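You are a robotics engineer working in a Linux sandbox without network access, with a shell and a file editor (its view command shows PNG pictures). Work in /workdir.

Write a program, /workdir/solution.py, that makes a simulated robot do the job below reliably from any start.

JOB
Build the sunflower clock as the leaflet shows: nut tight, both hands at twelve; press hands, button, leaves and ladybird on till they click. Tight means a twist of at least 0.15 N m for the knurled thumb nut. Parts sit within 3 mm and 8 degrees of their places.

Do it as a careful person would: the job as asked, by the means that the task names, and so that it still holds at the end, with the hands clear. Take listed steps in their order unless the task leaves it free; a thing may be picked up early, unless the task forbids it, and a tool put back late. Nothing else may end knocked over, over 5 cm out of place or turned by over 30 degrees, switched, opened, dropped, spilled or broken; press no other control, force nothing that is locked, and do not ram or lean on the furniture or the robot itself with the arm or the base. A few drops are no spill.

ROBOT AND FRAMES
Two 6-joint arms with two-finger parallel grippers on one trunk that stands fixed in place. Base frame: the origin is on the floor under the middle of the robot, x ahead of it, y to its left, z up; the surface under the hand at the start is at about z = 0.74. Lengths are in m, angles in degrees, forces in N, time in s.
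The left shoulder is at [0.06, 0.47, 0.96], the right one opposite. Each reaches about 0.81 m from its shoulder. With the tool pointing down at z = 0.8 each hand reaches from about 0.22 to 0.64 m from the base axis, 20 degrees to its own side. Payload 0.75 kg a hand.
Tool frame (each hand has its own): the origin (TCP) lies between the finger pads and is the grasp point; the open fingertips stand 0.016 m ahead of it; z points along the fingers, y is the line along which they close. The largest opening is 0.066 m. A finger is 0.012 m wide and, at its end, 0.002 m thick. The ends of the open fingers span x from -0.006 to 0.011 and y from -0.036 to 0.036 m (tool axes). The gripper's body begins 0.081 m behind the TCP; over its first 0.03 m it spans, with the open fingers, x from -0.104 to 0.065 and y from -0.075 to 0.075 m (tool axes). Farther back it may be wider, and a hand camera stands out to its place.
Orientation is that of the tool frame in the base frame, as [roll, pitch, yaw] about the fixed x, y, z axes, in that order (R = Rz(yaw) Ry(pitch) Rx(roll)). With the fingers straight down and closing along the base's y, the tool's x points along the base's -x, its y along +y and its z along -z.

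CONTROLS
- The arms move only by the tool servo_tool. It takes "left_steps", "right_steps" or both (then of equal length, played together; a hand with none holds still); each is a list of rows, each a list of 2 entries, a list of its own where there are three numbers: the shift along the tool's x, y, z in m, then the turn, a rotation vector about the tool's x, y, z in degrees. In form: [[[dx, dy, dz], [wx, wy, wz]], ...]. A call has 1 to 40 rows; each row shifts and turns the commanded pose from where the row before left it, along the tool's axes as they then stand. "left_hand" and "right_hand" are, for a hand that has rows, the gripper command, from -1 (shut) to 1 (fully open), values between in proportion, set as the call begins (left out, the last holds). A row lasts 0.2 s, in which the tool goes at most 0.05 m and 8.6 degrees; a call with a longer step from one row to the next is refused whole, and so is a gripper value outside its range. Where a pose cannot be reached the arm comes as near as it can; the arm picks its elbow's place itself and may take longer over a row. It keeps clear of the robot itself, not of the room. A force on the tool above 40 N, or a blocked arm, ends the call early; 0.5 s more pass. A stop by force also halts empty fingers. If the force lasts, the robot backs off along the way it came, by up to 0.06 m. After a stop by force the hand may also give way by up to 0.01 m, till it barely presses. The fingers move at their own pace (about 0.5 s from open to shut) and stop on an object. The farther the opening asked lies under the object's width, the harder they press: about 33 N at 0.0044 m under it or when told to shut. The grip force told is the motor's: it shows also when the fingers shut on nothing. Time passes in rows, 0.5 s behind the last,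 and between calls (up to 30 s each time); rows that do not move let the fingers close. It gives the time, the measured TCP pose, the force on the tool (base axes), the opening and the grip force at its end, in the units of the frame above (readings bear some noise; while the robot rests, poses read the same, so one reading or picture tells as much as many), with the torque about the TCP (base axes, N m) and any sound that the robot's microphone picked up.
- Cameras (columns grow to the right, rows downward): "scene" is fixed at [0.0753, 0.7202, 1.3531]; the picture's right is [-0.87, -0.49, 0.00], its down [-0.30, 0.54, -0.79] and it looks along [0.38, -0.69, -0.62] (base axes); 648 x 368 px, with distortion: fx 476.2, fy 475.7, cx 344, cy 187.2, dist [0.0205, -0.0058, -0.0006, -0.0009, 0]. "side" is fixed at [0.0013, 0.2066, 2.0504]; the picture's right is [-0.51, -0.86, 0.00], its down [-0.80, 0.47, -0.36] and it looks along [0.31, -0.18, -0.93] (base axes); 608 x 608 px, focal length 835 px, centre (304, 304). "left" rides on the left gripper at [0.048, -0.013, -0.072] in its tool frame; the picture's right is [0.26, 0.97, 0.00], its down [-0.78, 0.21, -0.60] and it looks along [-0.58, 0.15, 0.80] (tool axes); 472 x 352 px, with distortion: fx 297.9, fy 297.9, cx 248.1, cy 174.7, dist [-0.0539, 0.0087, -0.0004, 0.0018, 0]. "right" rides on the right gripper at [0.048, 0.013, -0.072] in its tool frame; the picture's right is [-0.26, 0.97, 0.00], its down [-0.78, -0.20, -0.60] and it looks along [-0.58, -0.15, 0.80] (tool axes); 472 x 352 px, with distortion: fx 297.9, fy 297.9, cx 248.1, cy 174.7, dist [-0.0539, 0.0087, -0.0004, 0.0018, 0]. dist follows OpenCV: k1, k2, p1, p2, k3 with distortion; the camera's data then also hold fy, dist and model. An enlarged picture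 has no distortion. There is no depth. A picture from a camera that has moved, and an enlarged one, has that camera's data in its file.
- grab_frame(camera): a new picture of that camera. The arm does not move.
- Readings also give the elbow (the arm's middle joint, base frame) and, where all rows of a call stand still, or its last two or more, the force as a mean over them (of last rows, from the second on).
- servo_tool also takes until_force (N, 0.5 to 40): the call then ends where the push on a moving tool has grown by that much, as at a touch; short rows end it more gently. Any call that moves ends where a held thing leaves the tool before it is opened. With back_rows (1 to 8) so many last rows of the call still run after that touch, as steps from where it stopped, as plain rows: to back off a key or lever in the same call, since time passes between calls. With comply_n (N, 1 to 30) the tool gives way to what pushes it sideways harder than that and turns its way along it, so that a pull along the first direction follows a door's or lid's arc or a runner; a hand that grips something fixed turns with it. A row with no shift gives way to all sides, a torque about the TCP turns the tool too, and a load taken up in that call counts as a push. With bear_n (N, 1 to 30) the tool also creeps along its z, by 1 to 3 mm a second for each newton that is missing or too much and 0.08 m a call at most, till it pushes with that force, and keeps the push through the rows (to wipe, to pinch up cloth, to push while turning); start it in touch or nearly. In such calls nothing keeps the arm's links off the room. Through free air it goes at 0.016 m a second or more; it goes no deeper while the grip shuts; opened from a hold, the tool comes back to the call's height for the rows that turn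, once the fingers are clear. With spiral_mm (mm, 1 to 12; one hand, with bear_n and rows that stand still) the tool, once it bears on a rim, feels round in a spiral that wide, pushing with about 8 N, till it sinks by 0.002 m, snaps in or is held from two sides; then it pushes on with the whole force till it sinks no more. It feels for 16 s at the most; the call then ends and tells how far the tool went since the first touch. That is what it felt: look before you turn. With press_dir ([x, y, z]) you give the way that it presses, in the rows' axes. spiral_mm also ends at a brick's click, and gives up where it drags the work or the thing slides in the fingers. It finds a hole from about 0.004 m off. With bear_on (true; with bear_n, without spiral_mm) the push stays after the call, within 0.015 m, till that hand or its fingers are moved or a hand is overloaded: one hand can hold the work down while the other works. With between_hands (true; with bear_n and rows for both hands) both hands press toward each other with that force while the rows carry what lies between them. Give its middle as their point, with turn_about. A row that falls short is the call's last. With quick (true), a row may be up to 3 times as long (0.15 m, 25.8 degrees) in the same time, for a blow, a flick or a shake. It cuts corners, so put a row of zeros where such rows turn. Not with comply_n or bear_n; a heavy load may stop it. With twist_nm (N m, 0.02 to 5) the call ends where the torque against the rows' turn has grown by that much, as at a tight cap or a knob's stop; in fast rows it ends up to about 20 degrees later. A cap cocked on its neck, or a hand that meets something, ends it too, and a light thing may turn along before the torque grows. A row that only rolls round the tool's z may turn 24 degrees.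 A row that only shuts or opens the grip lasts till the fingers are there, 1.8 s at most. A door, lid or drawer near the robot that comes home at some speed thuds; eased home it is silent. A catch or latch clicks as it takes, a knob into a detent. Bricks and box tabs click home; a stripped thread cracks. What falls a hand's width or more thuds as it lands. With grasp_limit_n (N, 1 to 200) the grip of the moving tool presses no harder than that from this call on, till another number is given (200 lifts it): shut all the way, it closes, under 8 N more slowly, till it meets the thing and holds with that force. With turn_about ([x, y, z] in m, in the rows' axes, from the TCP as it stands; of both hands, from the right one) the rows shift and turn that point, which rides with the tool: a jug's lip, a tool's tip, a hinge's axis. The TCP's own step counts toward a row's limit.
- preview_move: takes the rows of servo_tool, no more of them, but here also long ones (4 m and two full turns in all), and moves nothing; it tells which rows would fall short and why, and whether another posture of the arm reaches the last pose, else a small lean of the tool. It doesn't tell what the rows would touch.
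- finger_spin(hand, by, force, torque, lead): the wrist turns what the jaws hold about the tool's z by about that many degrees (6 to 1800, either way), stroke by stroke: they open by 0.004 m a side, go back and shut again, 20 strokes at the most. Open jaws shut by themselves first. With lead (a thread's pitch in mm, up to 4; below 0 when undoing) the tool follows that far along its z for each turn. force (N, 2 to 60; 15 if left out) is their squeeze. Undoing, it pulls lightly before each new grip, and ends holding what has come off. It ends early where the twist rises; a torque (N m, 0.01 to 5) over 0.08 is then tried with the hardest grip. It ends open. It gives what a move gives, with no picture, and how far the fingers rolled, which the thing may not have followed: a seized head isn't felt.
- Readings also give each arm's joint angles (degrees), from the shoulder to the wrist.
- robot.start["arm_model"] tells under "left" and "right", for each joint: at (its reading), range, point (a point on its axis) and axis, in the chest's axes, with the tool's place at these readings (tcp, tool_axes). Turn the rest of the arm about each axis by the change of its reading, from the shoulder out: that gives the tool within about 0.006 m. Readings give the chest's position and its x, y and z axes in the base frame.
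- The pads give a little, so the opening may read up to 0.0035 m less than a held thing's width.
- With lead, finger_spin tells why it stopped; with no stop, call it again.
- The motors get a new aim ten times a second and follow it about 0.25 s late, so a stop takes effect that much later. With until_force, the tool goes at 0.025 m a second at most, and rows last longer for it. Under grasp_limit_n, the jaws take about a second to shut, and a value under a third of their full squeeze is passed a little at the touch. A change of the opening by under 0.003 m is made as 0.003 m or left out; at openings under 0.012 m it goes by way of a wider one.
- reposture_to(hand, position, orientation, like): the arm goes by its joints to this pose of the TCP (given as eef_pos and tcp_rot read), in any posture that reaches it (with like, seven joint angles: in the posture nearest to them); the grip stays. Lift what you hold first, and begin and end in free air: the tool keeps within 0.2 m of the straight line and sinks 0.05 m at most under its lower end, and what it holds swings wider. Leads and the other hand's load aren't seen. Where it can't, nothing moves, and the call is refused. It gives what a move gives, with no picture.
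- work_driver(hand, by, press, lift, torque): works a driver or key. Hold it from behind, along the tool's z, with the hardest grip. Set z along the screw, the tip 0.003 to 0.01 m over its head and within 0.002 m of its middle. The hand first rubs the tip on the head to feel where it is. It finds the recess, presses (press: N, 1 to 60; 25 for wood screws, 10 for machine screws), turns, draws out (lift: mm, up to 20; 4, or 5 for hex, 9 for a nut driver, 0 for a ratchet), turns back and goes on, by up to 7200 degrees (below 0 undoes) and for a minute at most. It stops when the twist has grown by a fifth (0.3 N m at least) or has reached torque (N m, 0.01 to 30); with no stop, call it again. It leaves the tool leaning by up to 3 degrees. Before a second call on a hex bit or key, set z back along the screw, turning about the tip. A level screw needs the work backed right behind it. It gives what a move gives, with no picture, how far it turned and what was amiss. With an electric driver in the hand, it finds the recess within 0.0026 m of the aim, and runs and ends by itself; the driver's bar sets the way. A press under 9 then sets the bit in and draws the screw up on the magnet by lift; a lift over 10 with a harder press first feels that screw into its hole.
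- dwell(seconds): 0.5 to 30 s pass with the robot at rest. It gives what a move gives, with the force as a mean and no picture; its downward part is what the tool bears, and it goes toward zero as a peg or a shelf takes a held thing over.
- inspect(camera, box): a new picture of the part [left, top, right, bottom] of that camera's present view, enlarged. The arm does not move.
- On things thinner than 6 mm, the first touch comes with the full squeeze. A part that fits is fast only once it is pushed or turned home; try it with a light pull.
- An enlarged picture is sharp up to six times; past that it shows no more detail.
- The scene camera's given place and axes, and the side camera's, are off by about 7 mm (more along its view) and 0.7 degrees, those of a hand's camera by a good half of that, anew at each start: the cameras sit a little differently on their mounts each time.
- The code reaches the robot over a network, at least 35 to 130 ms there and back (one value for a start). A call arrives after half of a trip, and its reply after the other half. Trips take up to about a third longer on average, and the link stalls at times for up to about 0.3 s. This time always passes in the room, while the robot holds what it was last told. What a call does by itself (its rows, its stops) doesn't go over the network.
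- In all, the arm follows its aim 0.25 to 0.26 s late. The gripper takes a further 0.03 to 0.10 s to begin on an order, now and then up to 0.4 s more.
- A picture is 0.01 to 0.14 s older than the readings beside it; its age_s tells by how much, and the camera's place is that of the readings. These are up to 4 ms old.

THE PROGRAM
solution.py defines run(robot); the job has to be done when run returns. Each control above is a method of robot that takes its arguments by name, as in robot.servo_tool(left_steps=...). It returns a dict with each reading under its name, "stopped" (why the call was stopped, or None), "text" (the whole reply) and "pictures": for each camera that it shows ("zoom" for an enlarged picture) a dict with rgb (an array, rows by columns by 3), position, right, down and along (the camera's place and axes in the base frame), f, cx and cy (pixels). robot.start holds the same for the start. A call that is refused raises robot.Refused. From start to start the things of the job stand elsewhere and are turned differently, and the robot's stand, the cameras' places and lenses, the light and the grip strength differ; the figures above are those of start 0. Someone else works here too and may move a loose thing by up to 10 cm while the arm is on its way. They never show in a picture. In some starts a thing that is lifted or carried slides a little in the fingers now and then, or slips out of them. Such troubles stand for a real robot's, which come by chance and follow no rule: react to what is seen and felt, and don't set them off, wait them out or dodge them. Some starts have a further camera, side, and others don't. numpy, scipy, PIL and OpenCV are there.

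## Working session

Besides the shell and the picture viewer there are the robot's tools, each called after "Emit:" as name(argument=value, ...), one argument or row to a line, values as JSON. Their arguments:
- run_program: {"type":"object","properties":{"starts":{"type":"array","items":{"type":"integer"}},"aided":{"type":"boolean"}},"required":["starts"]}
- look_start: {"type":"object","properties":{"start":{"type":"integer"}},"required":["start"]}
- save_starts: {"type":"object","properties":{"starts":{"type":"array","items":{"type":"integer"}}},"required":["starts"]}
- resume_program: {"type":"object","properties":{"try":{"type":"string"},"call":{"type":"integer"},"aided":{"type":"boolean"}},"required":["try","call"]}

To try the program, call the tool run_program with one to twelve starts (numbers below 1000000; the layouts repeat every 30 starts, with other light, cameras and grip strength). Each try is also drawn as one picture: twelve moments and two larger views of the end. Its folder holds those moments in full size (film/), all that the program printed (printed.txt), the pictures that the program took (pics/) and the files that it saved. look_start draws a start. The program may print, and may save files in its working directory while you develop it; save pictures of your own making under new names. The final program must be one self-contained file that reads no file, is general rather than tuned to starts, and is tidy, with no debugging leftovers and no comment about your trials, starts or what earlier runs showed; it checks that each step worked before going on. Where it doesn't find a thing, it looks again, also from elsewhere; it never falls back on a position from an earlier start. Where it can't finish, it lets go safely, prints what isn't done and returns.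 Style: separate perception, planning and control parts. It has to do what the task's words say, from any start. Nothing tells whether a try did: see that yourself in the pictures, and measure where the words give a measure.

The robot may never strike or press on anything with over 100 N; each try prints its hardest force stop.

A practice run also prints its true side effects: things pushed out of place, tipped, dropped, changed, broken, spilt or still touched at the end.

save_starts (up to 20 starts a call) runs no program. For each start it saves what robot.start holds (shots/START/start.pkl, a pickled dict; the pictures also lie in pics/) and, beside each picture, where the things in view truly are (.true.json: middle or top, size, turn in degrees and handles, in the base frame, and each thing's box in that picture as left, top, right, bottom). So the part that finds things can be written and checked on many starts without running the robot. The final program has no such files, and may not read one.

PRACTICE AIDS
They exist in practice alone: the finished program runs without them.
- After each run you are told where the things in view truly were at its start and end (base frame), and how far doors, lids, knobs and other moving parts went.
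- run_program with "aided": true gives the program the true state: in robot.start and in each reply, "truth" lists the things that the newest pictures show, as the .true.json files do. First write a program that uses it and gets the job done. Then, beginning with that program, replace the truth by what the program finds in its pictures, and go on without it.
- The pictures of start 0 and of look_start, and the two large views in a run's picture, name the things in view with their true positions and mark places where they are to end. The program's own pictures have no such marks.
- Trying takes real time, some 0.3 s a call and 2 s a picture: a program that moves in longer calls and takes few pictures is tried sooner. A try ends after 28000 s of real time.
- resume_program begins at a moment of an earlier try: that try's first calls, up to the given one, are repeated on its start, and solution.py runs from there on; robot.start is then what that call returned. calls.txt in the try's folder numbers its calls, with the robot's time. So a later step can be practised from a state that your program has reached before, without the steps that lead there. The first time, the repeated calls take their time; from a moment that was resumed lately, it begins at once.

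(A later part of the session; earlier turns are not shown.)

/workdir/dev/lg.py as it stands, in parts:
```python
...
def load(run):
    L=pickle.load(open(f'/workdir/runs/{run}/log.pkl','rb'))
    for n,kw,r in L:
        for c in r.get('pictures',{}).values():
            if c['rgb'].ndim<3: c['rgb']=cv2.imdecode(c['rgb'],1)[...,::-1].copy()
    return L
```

```bash
cd /workdir; cat dev/hook.py dev/common.py dev/x1.py dev/x3.py dev/xnut.py dev/show.sh dev/ov.py; cat tmp/r1.py
```

```text
# ---- development hook ----
import os, pickle, time, sys, traceback
np.set_printoptions(precision=2, suppress=True, linewidth=220)
class Dev:
    calls = 0; truth = {}; log = None; images = 0; job = None; overlays = True; shots = None
def note(*words):
    print(f'[{Dev.calls}]', *[f'{w:.2f}' if isinstance(w, float) else w for w in words], file=Dev.log, flush=True)
class Spy:
    def __init__(self, robot):
        self.robot = robot; self.start = robot.start; self.Refused = robot.Refused; self.absorb(robot.start)
    def absorb(self, r):
        for t in r.get('truth') or []: Dev.truth[t['name']] = dict(t, call=Dev.calls)
    def __getattr__(self, name):
        def call(**kw):
            Dev.calls += 1
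            r = getattr(self.robot, name)(**kw); self.absorb(r)
            if name == 'inspect' and Dev.shots is not None:
                Dev.shots.append(dict(r['pictures']['zoom'], rgb=cv2.imencode('.png', r['pictures']['zoom']['rgb'])[1]))
            if name not in ('inspect', 'grab_frame'):
                side = kw.get('hand') or ('left' if 'left_steps' in kw else 'right')
                opts = {k: (round(v, 2) if isinstance(v, float) else v) for k, v in kw.items() if 'steps' not in k}
                extra = [l for l in r['text'].split('\n') if not l.startswith(('left_', 'right_', 'clock', 'chest', 'left joints', 'right joints'))]
                note('  .', name[:6], side[0], len(kw.get(side + '_steps', [])), opts or '', 't', r.get('clock'), 'F', r.get(side + '_contact_force'),
                     r.get(side + '_mean force', ''), 'M', r.get(side + '_moment'), 'gap', r.get(side + '_finger_gap') * 1e3, 'STOP ' + r['stopped'] if r['stopped'] else '', ' | '.join(extra))
            return r
        return call
def _picture(fit, label):
    return np.hstack([draw(v, fit.outlines, 1, f'{Dev.calls} {label} ' + ' '.join(f'{fit.support(g, v)[0]:.2f}' for g in fit.groups)) for v in fit.views])
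def _overlay(fit, label):
    Dev.images += 1
    if Dev.overlays: cv2.imwrite(f'ov/{Dev.calls:04d}_{Dev.images:04d}_{label}.jpg', _picture(fit, label), [1, 88])
_keep = Fit.keep
def _spy_keep(self, *a, **k):
    names = '+'.join(g[0].kind.name.split()[0] if hasattr(g[0], 'kind') else 'f' for g in self.groups)
    label = sys._getframe(1).f_code.co_name + '_' + names
    _overlay(self, label); shares = ' '.join(f'{self.support(g, v)[0]:.2f}' for v in self.views for g in self.groups)
    kept = _keep(self, *a, **k)
    note('  ~' if kept else '  ? FAILED', label, shares, 'tries', getattr(self, 'rounds', 0))
    return kept
Fit.keep = _spy_keep
_refine = Fit.refine
def _spy_refine(self, *a):
    self.rounds = getattr(self, 'rounds', 0) + 1
    return _refine(self, *a)
Fit.refine = _spy_refine
def _traced(cls, name):
    f = getattr(cls, name)
    def g(self, *a, **k):
        words = [x.kind.name if isinstance(x, Part) else x.name if isinstance(x, Kind) else x.side if isinstance(x, Arm) else
                 f'{x.arm.side} tilt {np.arccos(-x.hold[2, 2]) / DEG:.0f} cost {x.cost:.1f}' if isinstance(x, Move) else '' for x in a]
        note('>>', name, *words)
        try: return f(self, *a, **k)
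        except Setback as e:
            note('!! setback', name, e); raise
    setattr(cls, name, g)
_follow = Arm.follow; MOVES = []
def _spy_follow(self, path, pace=1.0, free=True, **o):
    b, c = self.joints.copy(), self.command.copy(); ran = _follow(self, path, pace, free, **o)
    MOVES.append(dict(call=Dev.calls, side=self.side, before=b, c0=c, path=np.array(path), command=self.command.copy(), after=self.joints.copy(), free=free, ran=ran, pace=pace, lead=self.lead.copy(), offsets=self.offsets.copy()))
    return ran
Arm.follow = _spy_follow
def compare(job, kinds=None):
    for name, t in Dev.truth.items():
        if name in KINDS and (kinds is None or KINDS[name] in kinds):
            p = job.scene.parts.get(KINDS[name])
            if p is None: note('   missing', name); continue
            d = step_between(truth_pose(t), p.pose) / U; per = p.kind.period
            note('   ', name, f'cert {p.certainty:.2f}', (p.pose[:3, 3] - truth_pose(t)[:3, 3]) / MM, f'{wrap(d[5], per) if per else 0:.1f}', 'at', t['call'], t['centre'], t['foot_top_z'], 'tilt', t['tilt'])
import io
def dumps(thing):
    solids = {id(k.solids): i for i, k in enumerate(KIT)}
    class P(pickle.Pickler):
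        def persistent_id(self, o):
            if isinstance(o, Kind): return ('kind', KIT.index(o))
            if isinstance(o, list) and id(o) in solids: return ('solids', solids[id(o)])
            if isinstance(o, Spy) or type(o).__name__ == 'Replay': return ('robot', 0)
            if isinstance(o, dict) and 'clock' in o and 'text' in o: return ('reply', repr({k: v for k, v in o.items() if k in ('stopped', 'text')}))
            if isinstance(o, type) and globals().get(o.__name__) is o and o.__module__ == Job.__module__: return ('class', o.__name__)
        def reducer_override(self, o):
            if type(o).__module__ == Job.__module__ and not isinstance(o, type) and not callable(o): return (object.__new__, (type(o),), o.__dict__)
            return NotImplemented
    f = io.BytesIO(); P(f).dump(thing); return f.getvalue()
def loads(data, robot):
    class Q(pickle.Unpickler):
        def persistent_load(self, k):
            return {'kind': lambda: KIT[k[1]], 'solids': lambda: KIT[k[1]].solids, 'robot': lambda: robot, 'reply': lambda: eval(k[1]), 'class': lambda: globals()[k[1]]}[k[0]]()
    return Q(io.BytesIO(data)).load()
def checkpoint(job, name):
    open(f'state_{Dev.calls:04d}_{name}.pkl', 'wb').write(dumps(job))
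def restore(path, robot):
    Dev.calls = int(os.path.basename(path).split('_')[1])
    return loads(open(path, 'rb').read(), robot)
def _recorded(name):
    f = getattr(Scene, name)
    def g(self, *a, **k):
        if Dev.shots is not None: return f(self, *a, **k)
        state = dumps((self, a, k)); Dev.shots = []; first = Dev.calls + 1
        try: return f(self, *a, **k)
        finally:
            what = next((x.kind.name.split()[0] for x in a if isinstance(x, Part)), '')
            pickle.dump((name, state, Dev.shots, dict(Dev.truth)), open(f'rec/{first:04d}_{name}_{what}.pkl', 'wb')); Dev.shots = None
    setattr(Scene, name, g)
def run(robot):
    os.makedirs('ov', exist_ok=True); os.makedirs('rec', exist_ok=True); Dev.log = open('log.txt', 'w'); t0 = time.time()
    for cls in [c for c in globals().values() if isinstance(c, type) and c.__name__ in ('Job', 'Handler', 'Fitter')]:
        for name in ('survey', 'pick', 'put', 'relay', 'place_stalk', 'mount', 'rest', 'build_in', 'tighten', 'press', 'refind', 'inspect_clock'):
            if name in cls.__dict__: _traced(cls, name)
    for name in ('sight', 'sight_clock', 'sight_held', 'spot', 'watch', 'calibrate', 'review'):
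        if hasattr(Scene, name): _recorded(name)
    try: experiment(Spy(robot))
    except Exception:
        note(traceback.format_exc()); print(traceback.format_exc()[-150:])
    pickle.dump(MOVES, open('moves.pkl', 'wb'))
    print('calls', Dev.calls, 'real', round(time.time() - t0), 'cpu', round(time.process_time()))
def quick_survey(job):
    for arm in job.arms: job.calibrate(arm)
    job.robot.grab_frame(camera='scene')
    for n, t in Dev.truth.items():
        if n in KINDS: job.scene.parts[KINDS[n]] = Part(KINDS[n], truth_pose(t)); job.scene.parts[KINDS[n]].certainty = 1.0
    job.scene.strangers = np.vstack([circle(r, 16) + c for r, c in ((0.009, (0.282, 0.435)), (0.02, (0.332, 0.505)), (0.06, (0.482, 0.495)))])
    for arm in job.arms: arm.glide(Planner.viewpoint(arm, *job.REST))
    job.planner = Planner(job.scene); note('parts', len(job.scene.parts))
KINDS={'clock stalk':STALK,'large petal ring':RING,'numbered petal ring':DIAL,'seed disc':DISC,'knurled thumb nut':NUT,'short hour hand':HOUR,'long minute hand':MINUTE,'centre button':BUTTON,'leaf pair':LEAVES,'foam ladybird':LADYBIRD}
OFF={STALK:57.3,HOUR:-16.0,MINUTE:-27.5}
U=np.repeat([MM,DEG],3)
def truth_pose(t):
    return flat_pose(*t['centre'][:2],t['foot_top_z'][0],t['yaw']*DEG)@flat_pose(0,OFF.get(KINDS[t['name']],0)*MM)
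def draw(view,outlines,z=1,text=''):
    im=cv2.resize(view.rgb[...,::-1],None,fx=z,fy=z,interpolation=cv2.INTER_CUBIC)
    for o in outlines:
        if o.view is not view: continue
        px=o.projected()[0]; m=o.matches() if o.found is not None else np.zeros(len(px),bool)
        for p,k in zip(px,m): cv2.circle(im,tuple(np.int32(((p+0.5)*z-0.5)*8)),7,(0,255,0) if k else (255,0,255),-1,cv2.LINE_AA,3)
    if text: cv2.putText(im,text,(3,13),0,0.42,(0,0,0),3,cv2.LINE_AA); cv2.putText(im,text,(3,13),0,0.42,(255,255,255),1,cv2.LINE_AA)
    return im
_pick = Job.pick
def pick2(self, part, move):
    try: return _pick(self, part, move)
    except Setback:
        self.robot.grab_frame(camera='scene'); note('truth used')
        part.frame.local = truth_pose(next(t for n, t in Dev.truth.items() if KINDS.get(n) is part.kind)); return _pick(self, part, move)
Job.pick = pick2
def experiment(robot):
    job = Job(robot); quick_survey(job)
    job.place_stalk(); checkpoint(job,'stalk')
    for kind in STEPS[:4]:
        job.build_in(job.scene.parts[kind]); checkpoint(job,kind.name.split()[0])
def nut_pose(job, arm, z, x=1.0, yaw=None):
    h = hold_of(Pinch(0, 0, z, 0, 26), 0) @ pose_of(((4 - x) * MM, 0, 0))
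    return flat_pose(*job.scene.parts[NUT].pose[:3, 3], yaw_of(arm.pose @ HANGING) if yaw is None else yaw) @ h
def grip_nut(job, arm, n=3):
    nut = job.scene.parts[NUT]
    for _ in range(n):
        arm.glide(nut_pose(job, arm, 1.5), 0.2)
        job.scene.watch(arm, job.other(arm), nut, [0.2, 0.2, 1, 0.5, 0.5, 5])
        e = step_between(nut_pose(job, arm, 1.5), arm.pose) / U
        note('err', e, 'nut', nut.frame.local[:3, 3] / MM)
        if norm(e[:3]) < 1.3: break
def roll(arm, by, step=22, **o):
    n = int(np.ceil(abs(by) / step))
    ran = arm.play([[[0, 0, 0], [0, 0, by / n]]] * n, **o)
    if ran: arm.command = arm.kinematics.solve(nudge(arm.kinematics.pose(arm.command), np.r_[0, 0, 0, 0, 0, by * DEG]), arm.command + np.r_[0, 0, 0, 0, 0, by * DEG])
    note('roll', np.degrees(arm.joints), np.degrees(arm.command))
    return ran
def sync(arm):
    p = arm.kinematics.pose(arm.joints)
    arm.note(arm.robot.reposture_to(hand=arm.side, position=p[:3, 3].tolist(), orientation=Rotation.from_matrix(p[:3, :3]).as_euler('xyz', degrees=True).tolist()))
    arm.command = arm.kinematics.solve(p, arm.joints); arm.lead = np.radians([0, -1.0, -0.2, 0, 0, 0]); note('sync', np.degrees(arm.joints - arm.command))
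def from_truth(job, kinds):
    job.robot.grab_frame(camera='scene')
    for n, t in Dev.truth.items():
        if KINDS.get(n) in kinds: job.scene.parts[KINDS[n]].frame.local = truth_pose(t)
def experiment(robot):
    job = restore('/workdir/runs/021_start3/state_0581_nut.pkl', robot)
    for a in job.arms: a.slack = Arm.PLAY
    for k in (RING, DIAL, DISC, NUT): job.scene.parts[k].frame.local = flat_pose(*job.scene.parts[k].frame.local[:2, 3], k.seat[2] * MM, yaw_of(job.scene.parts[k].frame.local))
    for kind in STEPS[4:7]:
        job.build_in(job.scene.parts[kind]); checkpoint(job, kind.name.split()[0])
def nut_pose(job, arm, z, x=1.0, yaw=None):
    h = hold_of(Pinch(0, 0, z, 0, 26), 0) @ pose_of(((4 - x) * MM, 0, 0))
    return flat_pose(*job.scene.parts[NUT].pose[:3, 3], yaw_of(arm.pose @ HANGING) if yaw is None else yaw) @ h
def grip_nut(job, arm, n=3):
    nut = job.scene.parts[NUT]
    for _ in range(n):
        arm.glide(nut_pose(job, arm, 1.5), 0.2)
        job.scene.watch(arm, job.other(arm), nut, [0.2, 0.2, 1, 0.5, 0.5, 5])
        e = step_between(nut_pose(job, arm, 1.5), arm.pose) / U
        note('err', e, 'nut', nut.frame.local[:3, 3] / MM)
        if norm(e[:3]) < 1.3: break
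def roll(arm, by, step=22, **o):
    n = int(np.ceil(abs(by) / step))
    ran = arm.play([[[0, 0, 0], [0, 0, by / n]]] * n, **o)
    if ran: arm.command = arm.kinematics.solve(nudge(arm.kinematics.pose(arm.command), np.r_[0, 0, 0, 0, 0, by * DEG]), arm.command + np.r_[0, 0, 0, 0, 0, by * DEG])
    note('roll', np.degrees(arm.joints), np.degrees(arm.command))
    return ran
def sync(arm):
    p = arm.kinematics.pose(arm.joints)
    arm.note(arm.robot.reposture_to(hand=arm.side, position=p[:3, 3].tolist(), orientation=Rotation.from_matrix(p[:3, :3]).as_euler('xyz', degrees=True).tolist()))
    arm.command = arm.kinematics.solve(p, arm.joints); arm.lead = np.radians([0, -1.0, -0.2, 0, 0, 0]); note('sync', np.degrees(arm.joints - arm.command))
def from_truth(job, kinds):
    job.robot.grab_frame(camera='scene')
    for n, t in Dev.truth.items():
        if KINDS.get(n) in kinds: job.scene.parts[KINDS[n]].frame.local = truth_pose(t)
#!/bin/bash
# usage: show.sh run from to [all]
awk -F'[][]' -v a=$2 -v b=$3 '$2>=a && $2<=b' /workdir/runs/$1/log.txt | if [ -z "$4" ]; then grep -v '  \. ' | grep -v '>> rest\|>> build_in\|>> mount'; else cat; fi | sed 's/ stalk \[.*//; s/  */ /g' | cut -c1-${W:-170}
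import sys,glob,cv2,numpy as np; sys.path.insert(0,'/workdir/dev')
from mont import montage
ims=[]; run=None
for a in sys.argv[1:]:
    if '_' in a: run=a; continue
    lo,hi=(map(int,a.split('-')) if '-' in a else (int(a),int(a)))
    for f in sorted(glob.glob(f'/workdir/runs/{run}/ov/*.jpg')):
        if lo<=int(f.split('/')[-1][:4])<=hi:
            im=cv2.imread(f); ims+=[im[:,k:k+472] for k in range(0,im.shape[1],472)]
montage(ims,4 if len(ims)>3 else len(ims),'/workdir/tmp/a.png',None if len(ims)<=12 else 400); print(len(ims))
exec(open('/workdir/dev/nw.py').read())
import time
run=None; out=[]
for a in sys.argv[1:]:
    if '_' in a: run=a; continue
    lo,hi=(map(int,a.split('-')) if '-' in a else (int(a),int(a)))
    for f in recs(run):
        n=int(os.path.basename(f)[:4])
        if lo<=n<=hi:
            Dev.calls=n; t=time.time(); r,scene,args=replay(f); print('      t',round(time.time()-t,2))
ims=[im[:,k:k+472] for im in OVS for k in range(0,im.shape[1],472)]
montage(ims,4 if len(ims)>3 else len(ims),'/workdir/tmp/a.png',400)
```

```bash
cd /workdir; cat dev/nw.py dev/mont.py; dev/show.sh 022_start3 581 700 | head -70; python3 dev/ov.py 022_start3 600-625
```

```text
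import sys,json,pickle,glob; sys.path.insert(0,'/workdir/dev')
from lg import *; from mont import montage
for f in sorted(glob.glob('/workdir/src/*.py')): exec(compile(open(f).read(),f,'exec'))
exec(open('/workdir/dev/common.py').read())
np.set_printoptions(precision=2,suppress=True,linewidth=200)
def layout(s):
    T={}
    for f in glob.glob(f'/workdir/shots/{s%30}/pics/*.true.json'):
        d=json.load(open(f))
        for t in (d if isinstance(d,list) else d.get('things',d)): T[t['name']]=t
    return T
def undist(c):
    K=np.array([[c['f'],0,c['cx']-0.5],[0,c.get('fy',c['f']),c['cy']-0.5],[0,0,1]]); K2=K.copy(); K2[1,1]=c['f']
    d=dict(c); d['rgb']=cv2.undistort(c['rgb'],K,np.array(c['dist']),None,K2); return d
class Fake:
    def __init__(s,n): s.start=pickle.load(open(f'/workdir/shots/{n}/start.pkl','rb'))
exec(open('/workdir/dev/hook.py').read())
import os
Dev.log=sys.stdout; OVS=[]
def _overlay(fit,label): OVS.append(_picture(fit,label))
class Replay:
    def __init__(s,shots): s.shots=[dict(p,rgb=cv2.imdecode(p['rgb'],1)) for p in shots]; s.k=0
    def inspect(s,**kw): s.k+=1; return {'pictures':{'zoom':s.shots[s.k-1]}}
def record(path):
    name,state,shots,truth=pickle.load(open(path,'rb')); r=Replay(shots); scene,a,k=loads(state,r)
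    return name,scene,a,k,r,truth
def replay(path):
    name,scene,a,k,r,truth=record(path); return getattr(scene,name)(*a,**k),scene,a
def recs(run,pat='*'): return sorted(glob.glob(f'/workdir/runs/{run}/rec/{pat}.pkl'))
import sys, cv2, numpy as np
def montage(ims, cols, out, w=None):
    ims=[cv2.imread(i) if isinstance(i,str) else i for i in ims]
    if w: ims=[cv2.resize(i,(w,int(i.shape[0]*w/i.shape[1])),interpolation=cv2.INTER_AREA if w<i.shape[1] else cv2.INTER_CUBIC) for i in ims]
    H=max(i.shape[0] for i in ims); W=max(i.shape[1] for i in ims)
    rows=(len(ims)+cols-1)//cols
    M=np.zeros((rows*H,cols*W,3),np.uint8)
    for k,i in enumerate(ims):
        M[k//cols*H:k//cols*H+i.shape[0],k%cols*W:k%cols*W+i.shape[1]]=i
    cv2.imwrite(out,M)
if __name__=='__main__':
    montage(sys.argv[4:],int(sys.argv[2]),sys.argv[1],int(sys.argv[3]) or None)
[581] >> pick hour hand right tilt 0 cost 2.3
[584] ~ sight_hour 0.94 tries 2
[586] ~ sight_hour 0.95 tries 1
[588] ~ sight_hour 0.93 tries 1
[590] ~ sight_hour 0.95 tries 1
[590] grip error [-1.2 -0.23 -1.59]
[592] ~ sight_hour 0.96 tries 1
[592] grip error [-0.4 0.2 -0.99]
[593] gap 16.30 18
[594] ~ sight_hour 0.91 tries 1
[594] hold [ 0.33 1.15 -1.98 0.59 0.09 -0.07]
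[596] ~ sight_held_hour 0.84 tries 1
[596] hold [ 0.36 1.27 -2.08 0.99 0.03 -0.2 ]
[598] ~ sight_held_hour 0.84 tries 1
[599] ~ sight_clock_stalk 0.65 tries 2
[602] ? FAILED sight_clock_stalk 0.11 tries 3
[604] ? FAILED watch_hour+stalk 0.75 0.71 0.02 0.03 tries 3
[604] offset False [ 7.48 8.21 40.59 0.24 -0.58 1.95] height 106.59
[604] miss [ -7.19 -11.7 ] above 12.19
[607] ? FAILED watch_hour+stalk 0.76 0.65 0.01 0.02 tries 3
[607] offset False [ 0.22 2.53 30.82 0.69 -0.27 -0.27] height 96.82
[607] miss [-0.05 -3.02] above 2.42
[610] ? FAILED watch_hour+stalk 0.80 0.61 0.16 0.03 tries 3
[610] offset False [-1.34 -0.48 30.96 -0.16 0.16 0.03] height 96.96
[610] miss [0.95 0.2 ] above 2.56
[616] ? FAILED watch_hour+stalk 0.82 0.63 0.13 0.04 tries 3
[616] offset False [-0.77 0.35 29.47 -0.02 0.12 -0.07] height 95.47
[616] miss [ 0.7 -0.43] above 1.07
[619] ? FAILED watch_hour+stalk 0.75 0.60 0.01 0.04 tries 3
[619] offset False [ 2.36 2.87 21.74 0.62 -0.64 -0.08] height 87.74
[619] PASSED 94.40 0
[619] miss [-1.76 -3.14] above -0.46
[622] ? FAILED watch_hour+stalk 0.77 0.65 0.08 0.04 tries 3
[622] offset False [ 0.69 1.21 21.93 0.21 -0.3 -0.07] height 87.93
[622] miss [-0.44 -1.26] above -0.27
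[625] ? FAILED watch_hour+stalk 0.79 0.65 0.11 0.04 tries 3
[625] offset False [-0.8 -0.53 26.57 -0.37 0.23 -0.09] height 92.57
[625] miss [ 0.19 -0.24] above 4.37
[628] ? FAILED watch_hour+stalk 0.74 0.65 0.01 0.04 tries 3
[628] offset False [-0.23 0.51 20.62 0.02 -0.08 -0.07] height 86.62
[628] PASSED 88.20 0
[628] miss [-0.75 -2.37] above 8.82
[631] ? FAILED watch_hour+stalk 0.80 0.60 0.01 0.02 tries 3
[631] offset False [-0.15 0.89 14.89 0.12 -0.16 -0.11] height 80.89
[631] miss [-0.09 -1.55] above 3.09
[638] ? FAILED watch_hour+stalk 0.73 0.56 0.09 0.05 tries 3
[638] offset False [-2.97 -0.89 14.65 -0.36 0.56 -0.3 ] height 80.65
[638] miss [2.4 0.76] above 2.85
[645] ? FAILED watch_hour+stalk 0.70 0.59 0.04 0.04 tries 3
[645] offset False [-1.44 -0.52 14.69 -0.36 -0.04 -0.66] height 80.69
[645] miss [0.96 0.11] above 2.89
[652] ? FAILED watch_hour+stalk 0.76 0.64 0.04 0.03 tries 3
[652] offset False [ 0.08 1.55 14.62 -0.12 -0.62 -0.87] height 80.62
[652] miss [-0.17 -2.18] above 2.82
[659] ? FAILED watch_hour+stalk 0.74 0.61 0.03 0.02 tries 3
[659] offset False [ 0.6 1.26 13.13 -0.39 -0.7 -1.84] height 79.13
[659] miss [-0.54 -1.65] above 1.33
[666] ? FAILED watch_hour+stalk 0.72 0.57 0.01 0.02 tries 3
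[666] offset False [-0.16 1.64 13.63 -0.31 -0.5 -2.13] height 79.63
[666] miss [ 0.21 -2.01] above 1.83
[673] ? FAILED watch_hour+stalk 0.76 0.63 0.04 0.03 tries 3
[673] offset False [-0.54 0.57 14. -0.62 -0.51 -2.4 ] height 80.00
[673] miss [ 0.35 -0.97] above 2.20
[680] ? FAILED watch_hour+stalk 0.81 0.67 0.00 0.04 tries 3
[680] offset False [ 0. -0.17 14.49 -0.8 -0.62 -3.1 ] height 80.49
[683] ? FAILED watch_hour+stalk 0.80 0.55 0.05 0.02 tries 3
[683] offset False [ 1.14 1.92 6.54 -0.21 -1.08 -3.15] height 72.54
[683] PASSED 77.80 0
[686] ? FAILED watch_hour+stalk 0.80 0.59 0.01 0.07 tries 3
[686] offset False [-3.37 0.15 3.81 -0.43 0.33 -0.48] height 69.81
15
```

View /workdir/tmp/a.png

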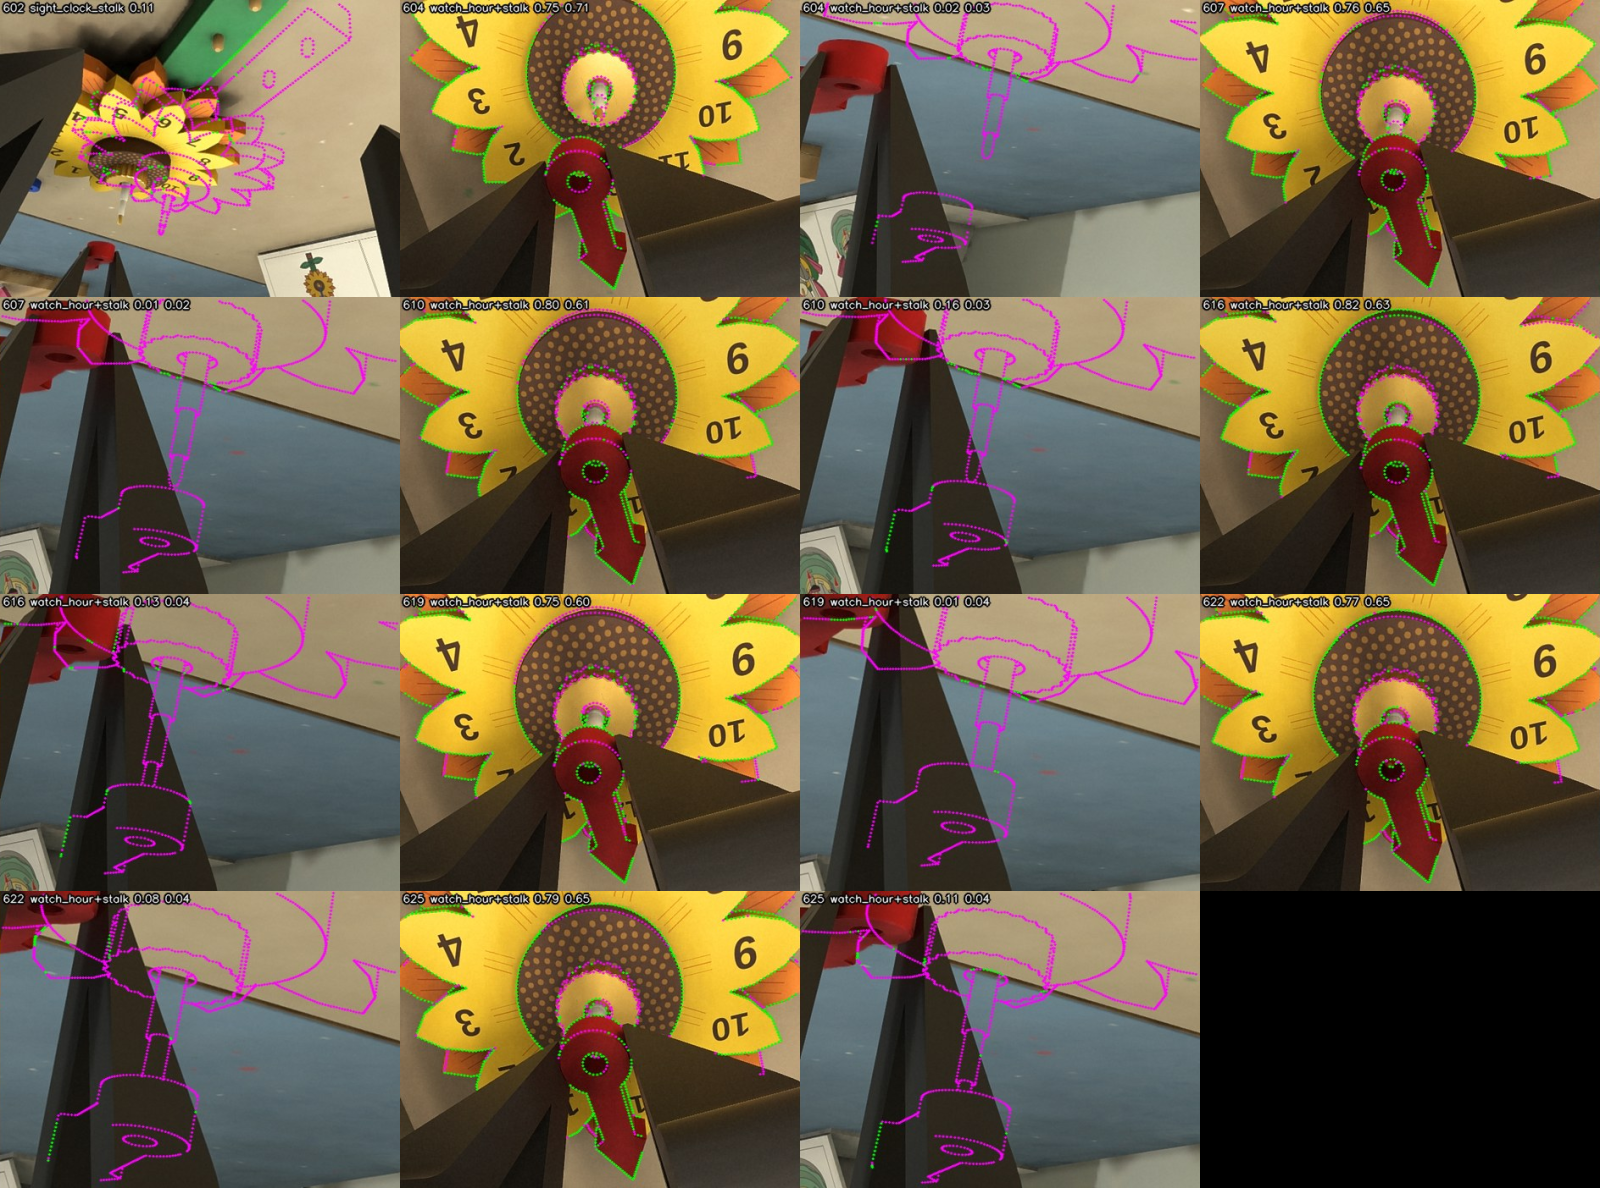

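```bash
cd /workdir; grep -n "bear_n" runs/022_start3/log.txt | cut -c1-600; grep -n "twist_nm" runs/02[01]_start3/log.txt | tail -3 | cut -c1-500; cat tmp/p1.py; python3 - <<'E'
import pickle,numpy as np
s=pickle.load(open('/workdir/shots/3/start.pkl','rb')); print(s['arm_model']['right']['range']); print([k for k in s])
E
ls runs/022_start3 | head -20; du -sh runs; df -h /workdir | tail -1
```

```text
136:[690]   . servo_ r 15 {'bear_n': 20} t 652.40 F [-0.3, -1.4, 19.9] [-0.48, -1.89, 19.36] M [-0.14, 0.16, -0.01] gap 16.70  heard: snap
300:[823]   . servo_ r 15 {'bear_n': 20} t 786.50 F [-2.8, -4.4, 21.7] [-2.1, -2.92, 18.84] M [-0.26, 0.17, -0.03] gap 16.90  heard: snap
402:[903]   . servo_ r 15 {'bear_n': 20} t 874.40 F [-1.1, -2.3, 20.8] [-1.1, -1.78, 19.23] M [-0.25, 0.09, -0.05] gap 13.70  
46:[569]   . servo_ r 2 {'twist_nm': 1.0} t 528.10 F [-0.9, 0.8, -0.2]  M [0.0, -0.01, 0.05] gap 0.00  
49:[571]   . servo_ r 2 {'twist_nm': 1.0} t 529.10 F [-1.2, -0.1, 0.1]  M [0.0, -0.05, 0.03] gap 0.00  
52:[573]   . servo_ r 2 {'twist_nm': 1.0} t 530.20 F [-1.5, -1.9, 0.2]  M [0.09, -0.05, -0.02] gap 0.00  
exec(open('/workdir/dev/nw.py').read())
import time
COL=dict(zip(KIT,[(0,140,0),(0,120,255),(0,220,220),(30,60,110),(150,150,150),(0,0,255),(255,0,0),(0,160,200),(100,220,100),(80,0,180)]))
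ims=[]
for s in map(int,sys.argv[1:]) if sys.argv[1:] else range(30):
    t0=time.time(); r=Fake(s); arms=[Arm(r,h) for h in ('left','right')]; sc=Scene(arms); T=layout(s)
    for n,t in T.items():
        if n in KINDS: sc.parts[KINDS[n]]=Part(KINDS[n],truth_pose(t))
    sc.strangers=np.vstack([np.zeros((0,2))]+[circle(t['size'][0]/2,16)+t['centre'][:2] for n,t in T.items() if n not in KINDS and n!='leaflet'])
    pl=Planner(sc); pl.choose_site(); log=[]
    im=np.full((240,380,3),255,np.uint8)
    def px(p): p=np.atleast_2d(p); return np.int32(np.c_[(0.6-p[:,1])*380,(0.76-p[:,0])*380])
    def show(p,fill):
        for so in p.solids:
            l=so.loops[0] if isinstance(so,Prism) else circle(so.profile[0,0])+so.centre[:2]
            q=[px(apply(p.pose,np.c_[l,0*l[:,0]]))]
            cv2.fillPoly(im,q,COL[p.kind]) if fill else cv2.polylines(im,q,True,COL[p.kind])
    for p in sc.parts.values(): show(p,False)
    def do(p,m,tag=''):
        if m is None: log.append(f'{p.kind.name} NONE'); return False
        t=np.arccos(-m.hold[2,2])/DEG; log.append(f'{tag}{p.kind.name.split()[0][:4]}:{m.arm.side[0]}{t:.0f}/{m.cost:.0f}'); cv2.line(im,tuple(px(p.pose[:3,3])[0]),tuple(px(m.goal[:3,3])[0]),(0,0,0)); p.frame.local=m.goal; return True
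    def relay(p):
        m=pl.parking(p,may_displace=p.radius>0.05)
        if m:
            fp=footprint(p.kind,m.goal)
            for b in pl.in_the_way(fp,0.008,[p]): do(b,pl.parking(b,[fp]),'x')
        return do(p,m)
    st=sc.parts[STALK]
    for b in pl.in_the_way(clock_footprint(pl.site),pl.CLOCK_MARGIN,[st]): relay(b)
    for k in range(3):
        if st.pose is pl.site: break
        m=pl.transfer(st,[pl.site],(0,15,25,33))
        if m and m.cost<14: do(st,m,'S')
        else: relay(st)
    for k in STEPS:
        p=sc.parts[k]
        for i in range(4):
            m=pl.mounting(p)
            if m and m.cost<7+2*i: break
            relay(p)
        show(p,True)
        if m is None: log.append(k.name+' FAIL'); continue
        if m.cost>4: log.append(f'[{k.name[:4]} {m.cost:.0f}]')
        p.frame.local=m.goal; p.frame.attach(st.frame)
    show(st,True); cv2.putText(im,str(s),(4,16),0,0.5,(0,0,0)); cv2.rectangle(im,(0,0),(379,239),(0,0,0)); ims.append(im)
    print(s,pl.site[:2,3],round(yaw_of(pl.site)/DEG-90)%360,' '.join(log),f'{time.time()-t0:.0f}s',flush=True)
montage(ims,5,'tmp/a.png')
[[-175.0, 175.0], [-104.0, 70.0], [0.0, 0.0], [2.0, 178.0], [-175.0, 175.0], [-105.0, 126.0], [-175.0, 175.0]]
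['stopped', 'text', 'clock', 'left_eef_pos', 'left_tcp_rot', 'left_contact_force', 'left_moment', 'left_finger_gap', 'left_gripper_force', 'left_joint angles', 'left_elbow', 'right_eef_pos', 'right_tcp_rot', 'right_contact_force', 'right_moment', 'right_finger_gap', 'right_gripper_force', 'right_joint angles', 'right_elbow', 'chest position', 'chest axes', 'pictures', 'arm_model']
calls.txt
film
film.png
log.txt
moves.pkl
ov
pics
printed.txt
rec
solution.py
state_0683_gate_hour.pkl
state_0696_hour.pkl
state_0816_gate_minute.pkl
state_0829_minute.pkl
state_0896_gate_button.pkl
state_0909_button.pkl
1.4G	runs
/dev/vda        252G  2.9G   79G   4% /
```

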